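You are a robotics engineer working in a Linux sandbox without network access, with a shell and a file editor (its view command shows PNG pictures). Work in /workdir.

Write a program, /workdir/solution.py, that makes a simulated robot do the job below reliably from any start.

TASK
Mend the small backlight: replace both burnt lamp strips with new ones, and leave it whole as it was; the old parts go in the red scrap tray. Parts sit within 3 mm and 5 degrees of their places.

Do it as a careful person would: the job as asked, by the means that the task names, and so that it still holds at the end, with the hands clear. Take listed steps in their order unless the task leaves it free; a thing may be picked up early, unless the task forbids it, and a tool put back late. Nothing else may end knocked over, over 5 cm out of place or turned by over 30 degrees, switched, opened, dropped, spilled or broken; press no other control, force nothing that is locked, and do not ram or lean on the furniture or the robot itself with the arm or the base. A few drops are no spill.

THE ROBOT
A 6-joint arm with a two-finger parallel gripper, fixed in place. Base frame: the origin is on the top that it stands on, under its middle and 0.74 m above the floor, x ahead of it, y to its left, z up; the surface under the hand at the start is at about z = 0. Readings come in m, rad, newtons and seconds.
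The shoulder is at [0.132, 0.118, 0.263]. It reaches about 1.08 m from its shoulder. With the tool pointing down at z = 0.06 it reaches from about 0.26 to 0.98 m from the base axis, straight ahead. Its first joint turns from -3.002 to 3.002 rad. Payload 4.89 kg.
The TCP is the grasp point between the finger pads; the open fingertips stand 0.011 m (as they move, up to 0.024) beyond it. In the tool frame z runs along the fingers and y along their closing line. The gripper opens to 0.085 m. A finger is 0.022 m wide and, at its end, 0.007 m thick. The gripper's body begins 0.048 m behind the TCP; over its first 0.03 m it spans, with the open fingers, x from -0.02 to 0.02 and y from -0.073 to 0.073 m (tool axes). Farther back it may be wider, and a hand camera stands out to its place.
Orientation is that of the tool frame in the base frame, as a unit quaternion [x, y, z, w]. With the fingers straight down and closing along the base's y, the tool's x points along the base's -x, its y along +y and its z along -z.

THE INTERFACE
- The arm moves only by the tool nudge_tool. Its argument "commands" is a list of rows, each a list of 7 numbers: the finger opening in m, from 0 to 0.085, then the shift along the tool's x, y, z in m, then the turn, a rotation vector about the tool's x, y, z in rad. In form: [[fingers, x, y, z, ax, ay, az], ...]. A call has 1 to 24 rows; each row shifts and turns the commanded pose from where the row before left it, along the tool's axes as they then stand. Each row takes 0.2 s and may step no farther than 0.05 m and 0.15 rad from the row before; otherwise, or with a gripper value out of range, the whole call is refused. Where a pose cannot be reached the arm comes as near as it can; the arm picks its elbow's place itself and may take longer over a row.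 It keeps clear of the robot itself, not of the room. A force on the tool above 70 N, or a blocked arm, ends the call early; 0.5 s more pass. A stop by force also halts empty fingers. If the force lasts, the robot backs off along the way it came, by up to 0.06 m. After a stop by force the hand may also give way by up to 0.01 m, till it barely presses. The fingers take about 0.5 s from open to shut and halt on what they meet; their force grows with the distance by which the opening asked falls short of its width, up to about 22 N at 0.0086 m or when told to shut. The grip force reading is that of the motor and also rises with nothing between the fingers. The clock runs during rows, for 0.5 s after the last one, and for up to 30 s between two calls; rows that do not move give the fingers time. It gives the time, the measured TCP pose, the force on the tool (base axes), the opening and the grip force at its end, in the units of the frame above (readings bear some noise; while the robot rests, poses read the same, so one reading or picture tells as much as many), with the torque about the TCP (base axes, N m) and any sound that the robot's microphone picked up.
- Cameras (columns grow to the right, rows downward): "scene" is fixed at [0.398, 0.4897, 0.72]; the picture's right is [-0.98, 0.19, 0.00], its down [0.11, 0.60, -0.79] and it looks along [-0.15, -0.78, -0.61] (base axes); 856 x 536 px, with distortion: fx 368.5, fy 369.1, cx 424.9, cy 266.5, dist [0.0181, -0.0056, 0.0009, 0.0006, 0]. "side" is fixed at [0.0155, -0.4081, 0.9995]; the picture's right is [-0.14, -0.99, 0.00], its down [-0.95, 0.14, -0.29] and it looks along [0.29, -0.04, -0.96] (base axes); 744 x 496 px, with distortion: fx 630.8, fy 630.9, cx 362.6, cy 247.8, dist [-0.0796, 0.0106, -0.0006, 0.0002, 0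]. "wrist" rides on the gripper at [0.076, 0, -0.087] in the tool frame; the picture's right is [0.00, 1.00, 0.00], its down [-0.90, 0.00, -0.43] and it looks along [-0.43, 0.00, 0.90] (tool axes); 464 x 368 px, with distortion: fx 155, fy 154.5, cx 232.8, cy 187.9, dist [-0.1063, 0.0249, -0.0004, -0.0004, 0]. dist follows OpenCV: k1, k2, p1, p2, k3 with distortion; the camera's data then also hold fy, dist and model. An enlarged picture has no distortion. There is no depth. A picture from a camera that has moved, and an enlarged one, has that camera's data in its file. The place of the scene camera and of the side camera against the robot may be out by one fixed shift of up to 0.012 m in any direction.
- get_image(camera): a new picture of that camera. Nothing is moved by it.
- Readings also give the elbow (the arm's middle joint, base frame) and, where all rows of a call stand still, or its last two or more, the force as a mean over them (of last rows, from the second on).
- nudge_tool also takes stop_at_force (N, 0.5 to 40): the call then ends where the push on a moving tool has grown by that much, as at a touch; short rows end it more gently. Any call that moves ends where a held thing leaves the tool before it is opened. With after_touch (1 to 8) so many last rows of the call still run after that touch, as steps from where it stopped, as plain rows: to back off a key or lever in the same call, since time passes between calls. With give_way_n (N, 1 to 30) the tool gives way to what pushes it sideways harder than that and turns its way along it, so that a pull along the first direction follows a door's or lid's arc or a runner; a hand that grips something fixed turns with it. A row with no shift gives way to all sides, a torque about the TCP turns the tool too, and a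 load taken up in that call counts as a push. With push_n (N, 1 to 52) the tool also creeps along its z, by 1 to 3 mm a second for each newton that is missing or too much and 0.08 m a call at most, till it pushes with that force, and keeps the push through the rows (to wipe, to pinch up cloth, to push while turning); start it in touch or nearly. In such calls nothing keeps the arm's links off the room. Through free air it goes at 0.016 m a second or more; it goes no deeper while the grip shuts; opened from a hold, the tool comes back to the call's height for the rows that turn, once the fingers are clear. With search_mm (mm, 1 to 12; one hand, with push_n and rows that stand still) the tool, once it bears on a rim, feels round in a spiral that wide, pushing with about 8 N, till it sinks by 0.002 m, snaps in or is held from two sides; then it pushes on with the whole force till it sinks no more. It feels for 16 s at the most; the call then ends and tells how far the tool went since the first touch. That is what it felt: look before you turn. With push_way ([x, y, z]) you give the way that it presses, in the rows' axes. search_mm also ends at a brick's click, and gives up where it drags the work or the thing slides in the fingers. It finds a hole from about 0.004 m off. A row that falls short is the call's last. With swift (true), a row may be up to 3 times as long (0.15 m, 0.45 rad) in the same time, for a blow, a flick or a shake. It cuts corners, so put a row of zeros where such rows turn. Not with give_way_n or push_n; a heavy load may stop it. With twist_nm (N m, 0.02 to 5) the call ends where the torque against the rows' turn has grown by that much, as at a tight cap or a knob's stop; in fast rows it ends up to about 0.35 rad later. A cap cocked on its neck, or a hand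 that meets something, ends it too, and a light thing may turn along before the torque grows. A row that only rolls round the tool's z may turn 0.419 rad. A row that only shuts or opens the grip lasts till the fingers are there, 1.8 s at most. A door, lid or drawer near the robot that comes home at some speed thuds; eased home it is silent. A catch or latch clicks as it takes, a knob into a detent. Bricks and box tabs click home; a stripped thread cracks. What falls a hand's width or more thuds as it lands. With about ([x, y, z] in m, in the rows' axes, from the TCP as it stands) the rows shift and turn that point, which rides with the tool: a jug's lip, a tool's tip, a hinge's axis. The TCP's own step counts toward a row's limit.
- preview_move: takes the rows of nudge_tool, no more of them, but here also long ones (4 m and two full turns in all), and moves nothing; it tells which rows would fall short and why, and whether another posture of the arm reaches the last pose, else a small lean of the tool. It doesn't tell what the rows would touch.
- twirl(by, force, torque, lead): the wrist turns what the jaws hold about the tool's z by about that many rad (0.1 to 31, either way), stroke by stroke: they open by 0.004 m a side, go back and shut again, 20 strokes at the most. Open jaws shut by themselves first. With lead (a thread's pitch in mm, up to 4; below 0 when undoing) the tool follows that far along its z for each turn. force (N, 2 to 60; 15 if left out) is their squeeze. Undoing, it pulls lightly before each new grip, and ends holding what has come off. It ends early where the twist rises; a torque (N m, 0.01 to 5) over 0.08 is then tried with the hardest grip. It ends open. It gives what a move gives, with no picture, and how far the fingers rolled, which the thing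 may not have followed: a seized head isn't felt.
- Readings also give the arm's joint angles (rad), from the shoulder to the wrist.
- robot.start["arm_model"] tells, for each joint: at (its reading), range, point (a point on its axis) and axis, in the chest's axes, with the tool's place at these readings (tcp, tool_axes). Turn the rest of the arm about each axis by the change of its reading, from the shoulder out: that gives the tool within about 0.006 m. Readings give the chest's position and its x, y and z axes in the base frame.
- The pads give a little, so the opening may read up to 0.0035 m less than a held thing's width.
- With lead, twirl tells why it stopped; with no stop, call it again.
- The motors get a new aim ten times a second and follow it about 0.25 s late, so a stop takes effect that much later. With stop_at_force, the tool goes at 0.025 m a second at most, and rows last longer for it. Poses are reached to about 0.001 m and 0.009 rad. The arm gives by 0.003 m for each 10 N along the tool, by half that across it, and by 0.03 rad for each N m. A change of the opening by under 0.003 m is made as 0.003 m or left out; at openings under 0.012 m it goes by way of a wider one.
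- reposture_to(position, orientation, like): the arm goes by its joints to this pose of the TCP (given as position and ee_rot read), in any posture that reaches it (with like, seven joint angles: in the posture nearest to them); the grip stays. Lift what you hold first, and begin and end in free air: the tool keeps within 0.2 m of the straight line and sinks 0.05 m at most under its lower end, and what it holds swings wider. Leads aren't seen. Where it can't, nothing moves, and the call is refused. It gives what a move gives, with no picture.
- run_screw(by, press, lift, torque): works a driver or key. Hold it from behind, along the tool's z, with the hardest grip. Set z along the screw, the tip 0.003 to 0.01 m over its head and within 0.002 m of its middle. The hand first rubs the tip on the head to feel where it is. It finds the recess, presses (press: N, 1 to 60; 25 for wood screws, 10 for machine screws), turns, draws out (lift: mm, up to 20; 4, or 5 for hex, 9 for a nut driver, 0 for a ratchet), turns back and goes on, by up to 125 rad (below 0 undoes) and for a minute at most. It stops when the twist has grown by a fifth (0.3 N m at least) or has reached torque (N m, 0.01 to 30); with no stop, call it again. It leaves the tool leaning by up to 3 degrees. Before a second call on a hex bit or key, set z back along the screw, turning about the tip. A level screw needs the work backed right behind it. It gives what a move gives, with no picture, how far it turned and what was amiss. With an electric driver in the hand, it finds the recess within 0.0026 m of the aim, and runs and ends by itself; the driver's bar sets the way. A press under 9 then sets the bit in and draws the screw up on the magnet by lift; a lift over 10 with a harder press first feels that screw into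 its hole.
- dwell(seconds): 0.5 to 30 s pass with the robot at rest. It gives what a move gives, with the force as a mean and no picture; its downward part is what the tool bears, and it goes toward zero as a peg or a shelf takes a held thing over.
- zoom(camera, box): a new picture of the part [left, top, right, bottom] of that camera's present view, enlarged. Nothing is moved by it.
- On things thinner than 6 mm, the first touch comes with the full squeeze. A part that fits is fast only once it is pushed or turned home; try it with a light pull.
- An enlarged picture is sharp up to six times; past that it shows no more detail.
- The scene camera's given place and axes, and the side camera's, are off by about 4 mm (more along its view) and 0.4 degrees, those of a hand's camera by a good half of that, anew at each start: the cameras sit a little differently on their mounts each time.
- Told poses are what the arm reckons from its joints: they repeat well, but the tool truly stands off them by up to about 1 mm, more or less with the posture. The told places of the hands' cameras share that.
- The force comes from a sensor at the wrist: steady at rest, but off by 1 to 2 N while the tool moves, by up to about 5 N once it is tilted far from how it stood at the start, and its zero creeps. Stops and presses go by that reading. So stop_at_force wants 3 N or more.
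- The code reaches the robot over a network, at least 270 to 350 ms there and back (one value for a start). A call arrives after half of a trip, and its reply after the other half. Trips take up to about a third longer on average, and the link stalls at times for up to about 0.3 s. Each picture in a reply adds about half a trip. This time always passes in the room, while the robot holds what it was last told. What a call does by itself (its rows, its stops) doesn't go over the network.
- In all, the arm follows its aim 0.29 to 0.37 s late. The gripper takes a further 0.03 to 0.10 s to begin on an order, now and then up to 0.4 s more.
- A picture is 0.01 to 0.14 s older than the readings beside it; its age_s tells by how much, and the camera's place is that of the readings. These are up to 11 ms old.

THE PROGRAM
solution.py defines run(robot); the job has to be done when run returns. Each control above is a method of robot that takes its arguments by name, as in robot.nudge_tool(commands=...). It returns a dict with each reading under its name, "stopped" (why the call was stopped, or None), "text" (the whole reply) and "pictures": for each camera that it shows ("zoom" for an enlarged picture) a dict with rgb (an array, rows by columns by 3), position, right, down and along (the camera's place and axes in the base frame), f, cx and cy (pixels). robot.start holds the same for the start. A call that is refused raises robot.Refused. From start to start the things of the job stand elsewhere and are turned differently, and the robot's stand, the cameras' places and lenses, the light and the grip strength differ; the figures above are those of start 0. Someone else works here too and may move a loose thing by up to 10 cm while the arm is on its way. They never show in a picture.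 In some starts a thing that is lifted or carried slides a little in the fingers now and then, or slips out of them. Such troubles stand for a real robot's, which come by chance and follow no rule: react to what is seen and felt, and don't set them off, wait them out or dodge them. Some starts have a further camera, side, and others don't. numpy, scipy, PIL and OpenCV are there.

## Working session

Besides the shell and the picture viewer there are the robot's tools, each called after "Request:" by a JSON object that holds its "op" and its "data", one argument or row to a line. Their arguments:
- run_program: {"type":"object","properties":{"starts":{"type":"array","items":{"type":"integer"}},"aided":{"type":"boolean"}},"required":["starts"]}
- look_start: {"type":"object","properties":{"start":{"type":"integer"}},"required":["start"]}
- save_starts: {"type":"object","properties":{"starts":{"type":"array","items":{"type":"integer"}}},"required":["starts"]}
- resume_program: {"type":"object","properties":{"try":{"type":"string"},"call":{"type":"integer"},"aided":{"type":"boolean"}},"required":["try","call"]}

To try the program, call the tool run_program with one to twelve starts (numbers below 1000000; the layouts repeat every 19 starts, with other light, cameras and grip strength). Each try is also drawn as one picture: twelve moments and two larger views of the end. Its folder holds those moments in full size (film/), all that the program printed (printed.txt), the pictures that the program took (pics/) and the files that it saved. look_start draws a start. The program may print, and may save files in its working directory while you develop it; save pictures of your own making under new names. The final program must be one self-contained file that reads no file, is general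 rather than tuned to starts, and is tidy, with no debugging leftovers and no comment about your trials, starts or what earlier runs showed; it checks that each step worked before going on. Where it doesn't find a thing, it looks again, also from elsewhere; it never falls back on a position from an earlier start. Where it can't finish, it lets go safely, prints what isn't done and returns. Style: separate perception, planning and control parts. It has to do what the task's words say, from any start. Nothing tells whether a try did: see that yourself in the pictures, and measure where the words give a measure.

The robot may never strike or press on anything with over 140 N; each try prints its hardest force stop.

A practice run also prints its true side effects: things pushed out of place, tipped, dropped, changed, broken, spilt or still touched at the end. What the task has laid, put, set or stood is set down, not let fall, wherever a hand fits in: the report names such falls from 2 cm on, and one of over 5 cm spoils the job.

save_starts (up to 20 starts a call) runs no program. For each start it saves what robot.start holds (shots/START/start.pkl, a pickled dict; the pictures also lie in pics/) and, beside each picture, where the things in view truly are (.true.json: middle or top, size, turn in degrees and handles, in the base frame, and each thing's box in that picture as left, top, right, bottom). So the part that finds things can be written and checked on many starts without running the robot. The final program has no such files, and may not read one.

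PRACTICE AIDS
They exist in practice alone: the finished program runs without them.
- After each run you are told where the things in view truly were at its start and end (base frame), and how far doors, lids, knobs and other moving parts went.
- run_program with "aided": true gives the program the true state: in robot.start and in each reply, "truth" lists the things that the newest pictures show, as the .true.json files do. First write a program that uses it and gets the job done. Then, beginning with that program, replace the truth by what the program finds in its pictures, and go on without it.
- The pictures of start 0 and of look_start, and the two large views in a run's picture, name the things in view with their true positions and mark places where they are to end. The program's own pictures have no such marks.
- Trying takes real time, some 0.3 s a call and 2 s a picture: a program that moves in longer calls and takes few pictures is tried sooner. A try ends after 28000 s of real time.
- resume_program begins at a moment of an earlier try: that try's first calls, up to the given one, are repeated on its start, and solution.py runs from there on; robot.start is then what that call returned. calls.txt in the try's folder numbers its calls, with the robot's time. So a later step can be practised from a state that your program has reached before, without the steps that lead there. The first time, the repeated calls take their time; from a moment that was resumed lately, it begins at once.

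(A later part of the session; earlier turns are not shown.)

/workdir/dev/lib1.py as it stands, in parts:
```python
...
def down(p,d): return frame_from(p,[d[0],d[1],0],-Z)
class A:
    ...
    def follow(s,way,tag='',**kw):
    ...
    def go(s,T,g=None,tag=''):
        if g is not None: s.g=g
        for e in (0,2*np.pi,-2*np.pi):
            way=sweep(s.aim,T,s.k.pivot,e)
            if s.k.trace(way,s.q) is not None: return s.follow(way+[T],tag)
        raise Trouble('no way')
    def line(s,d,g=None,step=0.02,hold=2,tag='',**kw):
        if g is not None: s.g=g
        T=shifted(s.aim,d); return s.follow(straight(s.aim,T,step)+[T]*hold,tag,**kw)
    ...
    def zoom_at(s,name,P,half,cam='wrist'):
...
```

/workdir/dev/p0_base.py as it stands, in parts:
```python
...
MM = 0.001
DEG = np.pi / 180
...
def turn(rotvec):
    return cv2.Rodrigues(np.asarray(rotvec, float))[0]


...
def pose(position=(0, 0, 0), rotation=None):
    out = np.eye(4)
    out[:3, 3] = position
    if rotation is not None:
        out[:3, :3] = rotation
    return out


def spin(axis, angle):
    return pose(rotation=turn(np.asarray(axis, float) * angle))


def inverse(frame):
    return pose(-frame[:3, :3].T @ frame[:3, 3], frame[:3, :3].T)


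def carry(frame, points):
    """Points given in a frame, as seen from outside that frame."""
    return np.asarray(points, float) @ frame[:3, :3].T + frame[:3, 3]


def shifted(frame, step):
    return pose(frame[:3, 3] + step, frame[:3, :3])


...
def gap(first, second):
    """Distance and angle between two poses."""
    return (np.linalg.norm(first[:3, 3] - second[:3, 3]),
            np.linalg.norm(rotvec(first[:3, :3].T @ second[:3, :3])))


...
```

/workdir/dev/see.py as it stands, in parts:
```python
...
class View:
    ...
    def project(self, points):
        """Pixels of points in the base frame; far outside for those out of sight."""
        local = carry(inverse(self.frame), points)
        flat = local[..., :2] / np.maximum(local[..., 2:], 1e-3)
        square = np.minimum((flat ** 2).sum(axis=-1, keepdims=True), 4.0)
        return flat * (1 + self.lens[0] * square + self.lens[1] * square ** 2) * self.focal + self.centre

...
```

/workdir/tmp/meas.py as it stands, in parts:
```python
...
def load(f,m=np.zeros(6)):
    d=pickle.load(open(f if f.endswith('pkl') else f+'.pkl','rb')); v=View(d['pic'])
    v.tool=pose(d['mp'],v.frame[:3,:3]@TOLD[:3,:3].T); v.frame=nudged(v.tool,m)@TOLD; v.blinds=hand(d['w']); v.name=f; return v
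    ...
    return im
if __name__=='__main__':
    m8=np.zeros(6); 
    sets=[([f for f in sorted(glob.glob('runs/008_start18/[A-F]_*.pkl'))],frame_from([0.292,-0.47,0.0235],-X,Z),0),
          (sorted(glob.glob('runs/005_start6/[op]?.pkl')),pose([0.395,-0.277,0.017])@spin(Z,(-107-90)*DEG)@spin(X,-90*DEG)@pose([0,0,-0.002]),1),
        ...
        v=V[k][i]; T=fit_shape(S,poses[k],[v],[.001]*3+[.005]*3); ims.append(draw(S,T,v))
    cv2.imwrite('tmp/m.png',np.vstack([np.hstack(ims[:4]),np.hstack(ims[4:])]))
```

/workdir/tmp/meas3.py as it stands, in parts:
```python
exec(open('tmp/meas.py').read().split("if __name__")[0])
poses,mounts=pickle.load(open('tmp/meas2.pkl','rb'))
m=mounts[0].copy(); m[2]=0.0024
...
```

```bash
cd /workdir; cat > tmp/ortho.py <<'EOF'
exec(open('tmp/meas.py').read().split("if __name__")[0])
poses,mounts=pickle.load(open('tmp/meas2.pkl','rb'))
m=mounts[0].copy(); m[2]=0.0024
B=pose([0.2915,-0.5197,0],turn(-90*DEG*Z))
L=lambda *n:[load('runs/008_start18/'+f,m) for f in n]
def ortho(v,us,vs,z,res=0.25,tick=10):
    U,V=np.meshgrid(np.arange(us[0],us[1],res),np.arange(vs[1],vs[0],-res))
    P=carry(B,np.stack([U,V,0*U+z],-1)*MM); px=v.project(P).astype(np.float32)
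    im=cv2.remap(v.rgb[:,:,::-1].copy(),px[...,0],px[...,1],cv2.INTER_CUBIC); im=(255*(im/255.)**0.7).astype(np.uint8)
    for u in range(int(np.ceil(us[0]/tick))*tick,us[1],tick):
        for w in range(int(np.ceil(vs[0]/tick))*tick,vs[1],tick): cv2.circle(im,(int((u-us[0])/res),int((vs[1]-w)/res)),1,(0,255,255),-1)
        if u%(2*tick)==0: cv2.putText(im,str(u),(int((u-us[0])/res)-14,10),0,.35,(0,255,0))
    for w in range(int(np.ceil(vs[0]/tick))*tick,vs[1],tick): cv2.putText(im,str(w),(0,int((vs[1]-w)/res)+3),0,.35,(0,255,0))
    return im
if __name__=='__main__':
    rows=[np.hstack([ortho(v,(-380,-230),(-145,-75),20) for v in L('G_0','H_0','H_2')]),
      np.hstack([ortho(v,(-240,-90),(-140,-70),z) for v,z in zip(L('M_0','L_0','L_0'),(26,26,21.4))]),
      np.hstack([ortho(v,(-240,-90),(60,130),z) for v,z in zip(L('M_0','L_3','L_0'),(26,21.4,26))]),
      np.hstack([ortho(v,(-225,-75),(-35,35),z) for v,z in zip(L('M_1','L_1','L_0'),(21.4,21.4,15))])]
    cv2.imwrite('tmp/m.png',np.vstack(rows))
EOF
python3 tmp/ortho.py
```

```text
(no output)
```

View /workdir/tmp/m.png

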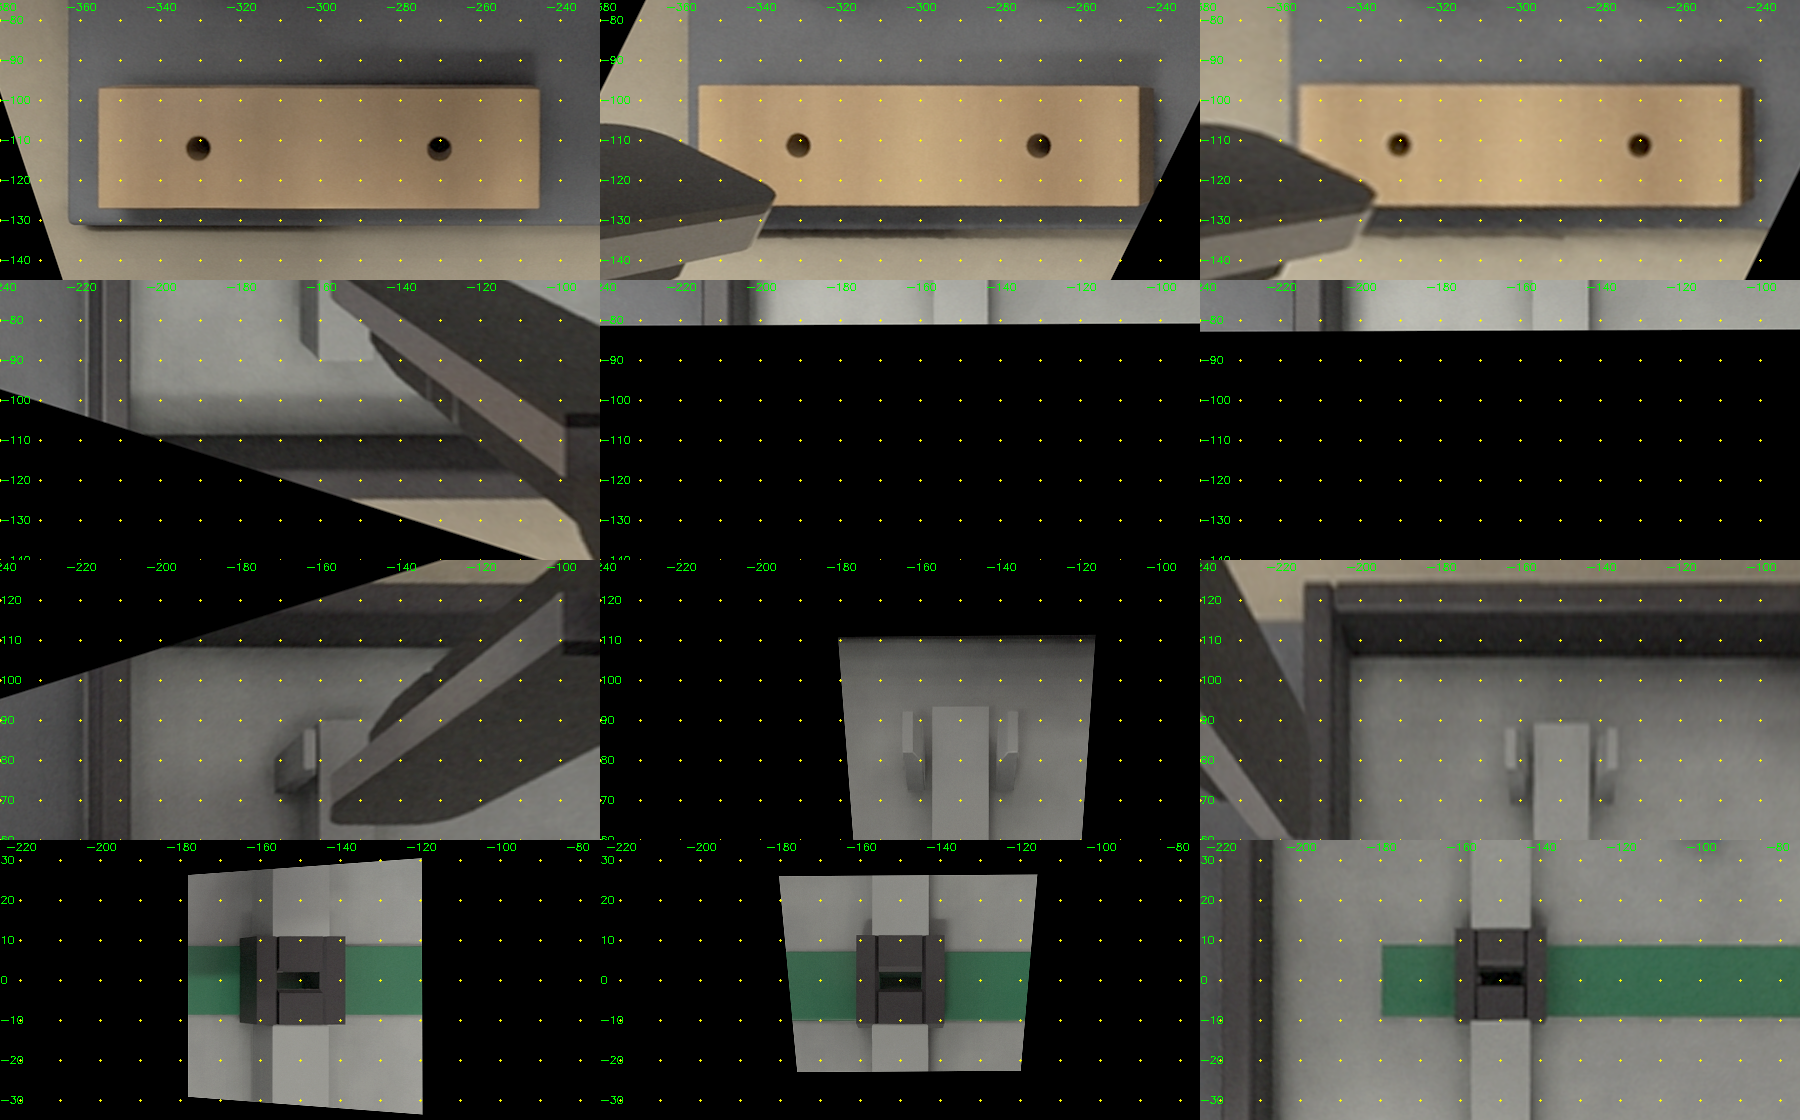

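```bash
cd /workdir; cat > dev/e6.py <<'EOF'
def run(robot):
    a=A(robot)
    D=(-1,0)
    def settle(T,n=3):
        for i in range(n):
            a.aim=a.T
            d,an=gap(a.T,T)
            if d<0.0003 and an<0.004: break
            a.follow([T,T],'settle')
        a.aim=T
    def to(T,g=None,tag=''): a.aim=a.T; a.go(T,g=g,tag=tag); settle(T)
    def z(h,**k): return a.line([0,0,h-a.aim[2,3]],**k)
    def truth(tag):
        r=robot.get_image(camera='scene')
        print(tag,[(t['name'][:5],t.get('centre'),t['yaw'],t.get('tilt')) for t in r['truth'] if t['name'][:5]=='space' or abs(t.get('centre',[0,0])[1]+0.37)<0.03],file=a.out)
    def hold(tag,n=5,**kw):
        r=a.follow([a.aim]*n,tag,**kw); print('   TEXT',r['text'].replace('\n',' | ')[-330:],file=a.out); a.aim=a.T; return r
    to(down([0.3,-0.40,0.25],D),g=0.03)
    a.zoom_at('hand0',carry(a.T,[0.02,0,-0.06]),0.15,'scene'); a.zoom_at('hand0s',carry(a.T,[0.02,0,-0.06]),0.15,'side')
    to(down([0.3,-0.40,0.25],(0,1))); a.zoom_at('hand1',carry(a.T,[0.02,0,-0.06]),0.15,'scene'); a.zoom_at('hand1s',carry(a.T,[0.02,0,-0.06]),0.15,'side')
    P=down([0.236,-0.37,0.048],D)
    to(shifted(P,0.04*Z),g=0.026); z(0.048); a.line([0,0,0],g=0); a.line([0,0,0.02],step=0.004,tag='pull')
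    # plain insertion, step by step
    settle(shifted(P,0.015*Z)); a.line([0,0,-0.02],stop_at_force=3,tag='touch',hold=0)
    for i in range(9):
        r=a.line([0,0,-0.001],tag='push',hold=3)
        if r['contact_force'][2]>16: break
    truth('in'); z(0.048,tag='relax'); a.line([0,0,0],g=0.026,tag='open'); a.line([0,0,0],g=0,tag='shut')
    for dx,dy in [(0.001,0),(0,0.001),(0.0016,0),(0,0.0016),(0.0025,0),(0,-0.0025)]:
        a.line([0,0,0.02],step=0.004,tag='pull'); settle(shifted(P,[dx,dy,0.015])); print('OFFSET',dx,dy,file=a.out)
        a.line([0,0,-0.02],stop_at_force=3,tag='touch',hold=0)
        hold('search',push_n=15,search_mm=4)
        truth('in'); a.line([0,0,0],g=0.026,tag='open'); settle(P); a.line([0,0,0],g=0,tag='shut')
    a.line([0,0,0],g=0.026,tag='open'); z(0.09)
    # leaning grip
    th=28*DEG
    R=turn(th*Y)@P[:3,:3]
    C1=np.array([0.236+0.003,-0.37,0.0245])
    G=pose(C1-R@[-0.011 if (R@X)[2]>0 else 0.011,0,0.0238],R)
    print('G',G,file=a.out)
    to(shifted(G,0.04*Z)); a.line([0,0,-0.04],tag='down',stop_at_force=4); a.line([0,0,0],g=0); a.zoom_at('lean0',carry(a.T,[0,0,0.02]),0.035); a.line([0,0,0.02],step=0.004,tag='pull'); a.line([0,0,0.02]); a.zoom_at('lean1',carry(a.T,[0,0,0.02]),0.035)
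    H=pose([0.181,-0.25,0.020])@spin(Z,-60*DEG)@inverse(pose([0.236,-0.37,0.023]))@G
    to(shifted(H,0.03*Z)); a.zoom_at('lean2',carry(a.T,[0,0,0.03]),0.035); a.line([0,0,-0.035],tag='park',stop_at_force=3,hold=0); a.line([0,0,0],g=0.026); a.line([0,0,0.04]); truth('parked')
    settle(shifted(H,0.03*Z)); a.line([0,0,-0.03],tag='down',stop_at_force=4); a.line([0,0,0],g=0); a.line([0,0,0.04])
    to(shifted(G,0.02*Z)); a.zoom_at('lean3',carry(a.T,[0,0,0.03]),0.035); a.line([0,0,-0.025],stop_at_force=3,tag='touch',hold=0)
    hold('search',push_n=15,search_mm=4,push_way=list(map(float,a.T[:3,:3].T@-Z))); a.line([0,0,0],g=0.026,tag='open'); a.line([0,0,0.04]); truth('in')
    # strip
    to(shifted(P,0.04*Z)); z(0.048); a.line([0,0,0],g=0); a.line([0,0,0.02],step=0.004,tag='pull'); z(0.09)
    to(down([0.236,-0.42,0.07],D)); a.line([0,0,-0.04],stop_at_force=3,tag='stand'); a.line([0,0,0],g=0.026); z(0.09)
    S=down([0.292,-0.37,0.0485],D)
    to(shifted(S,0.04*Z),g=0.03); z(0.0485); a.line([0,0,0],g=0,tag='shut')
    for dx,dy in [(0,0),(0.001,0),(0,0.001),(0.0016,0),(0,0.0016),(0.0025,0),(0,-0.0025)]:
        a.line([0,0,0.02],step=0.004,tag='pull'); settle(shifted(S,[dx,dy,0.015])); print('OFFSET',dx,dy,file=a.out)
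        a.line([0,0,-0.02],stop_at_force=3,tag='touch',hold=0)
        hold('search',push_n=22,search_mm=4)
        truth('in'); a.line([0,0,0],g=0.03,tag='open'); settle(S); a.line([0,0,0],g=0,tag='shut')
    a.line([0,0,0],g=0.03,tag='open'); z(0.1)
EOF
cat dev/p0_base.py dev/kin.py dev/lib1.py dev/e6.py > solution.py
```

```text
(no output)
```

Request:
{"op": "run_program", "data": {
  "starts": [18],
  "aided": true
}}

```text
start 18: the program ran to its end; ended at 504 s after 251 calls; force stops 0; side effects: none; picture: runs/010_start18/film.png
truly, at the start (base frame, m): white lamp strip middle [0.317, -0.19, 0.022], turned -90.0 degrees; spacer peg middle [0.236, -0.37, 0.03], turned -90.0 degrees; white lamp strip middle [0.292, -0.47, 0.025], turned -90.0 degrees; spacer peg middle [0.236, -0.47, 0.03], turned -90.0 degrees; white lamp strip middle [0.317, -0.25, 0.022], turned -90.0 degrees; spacer peg middle [0.236, -0.57, 0.03], turned -90.0 degrees; white lamp strip middle [0.292, -0.67, 0.025], turned -90.0 degrees; spacer peg middle [0.236, -0.67, 0.03], turned -90.0 degrees; burnt lamp strip middle [0.292, -0.37, 0.025], turned -90.0 degrees; burnt lamp strip middle [0.292, -0.57, 0.025], turned -90.0 degrees; scrap tray top [0.292, -0.825, 0.012], turned -90.0 degrees; backlight pan middle [0.292, -0.52, 0.017], turned -90.0 degrees; grey job board middle [0.292, -0.525, 0.01], turned -90.0 degrees; leaflet middle [0.554, -0.612, 0.133], turned -93.0 degrees
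truly, at the end (base frame, m): white lamp strip middle [0.317, -0.19, 0.022], turned -90.0 degrees; spacer peg middle [0.237, -0.42, 0.02], turned 90.0 degrees; white lamp strip middle [0.291, -0.47, 0.025], turned -90.0 degrees; spacer peg middle [0.235, -0.47, 0.03], turned -90.0 degrees; white lamp strip middle [0.317, -0.25, 0.022], turned -90.0 degrees; spacer peg middle [0.236, -0.57, 0.03], turned -90.0 degrees; white lamp strip middle [0.292, -0.67, 0.025], turned -90.0 degrees; spacer peg middle [0.236, -0.67, 0.03], turned -90.0 degrees; burnt lamp strip middle [0.291, -0.37, 0.025], turned -90.0 degrees; burnt lamp strip middle [0.292, -0.57, 0.025], turned -90.0 degrees; scrap tray top [0.292, -0.825, 0.012], turned -90.0 degrees; grey job board middle [0.292, -0.525, 0.01], turned -90.0 degrees; backlight pan middle [0.291, -0.52, 0.017], turned -90.0 degrees; leaflet middle [0.554, -0.612, 0.133], turned -93.0 degrees
```

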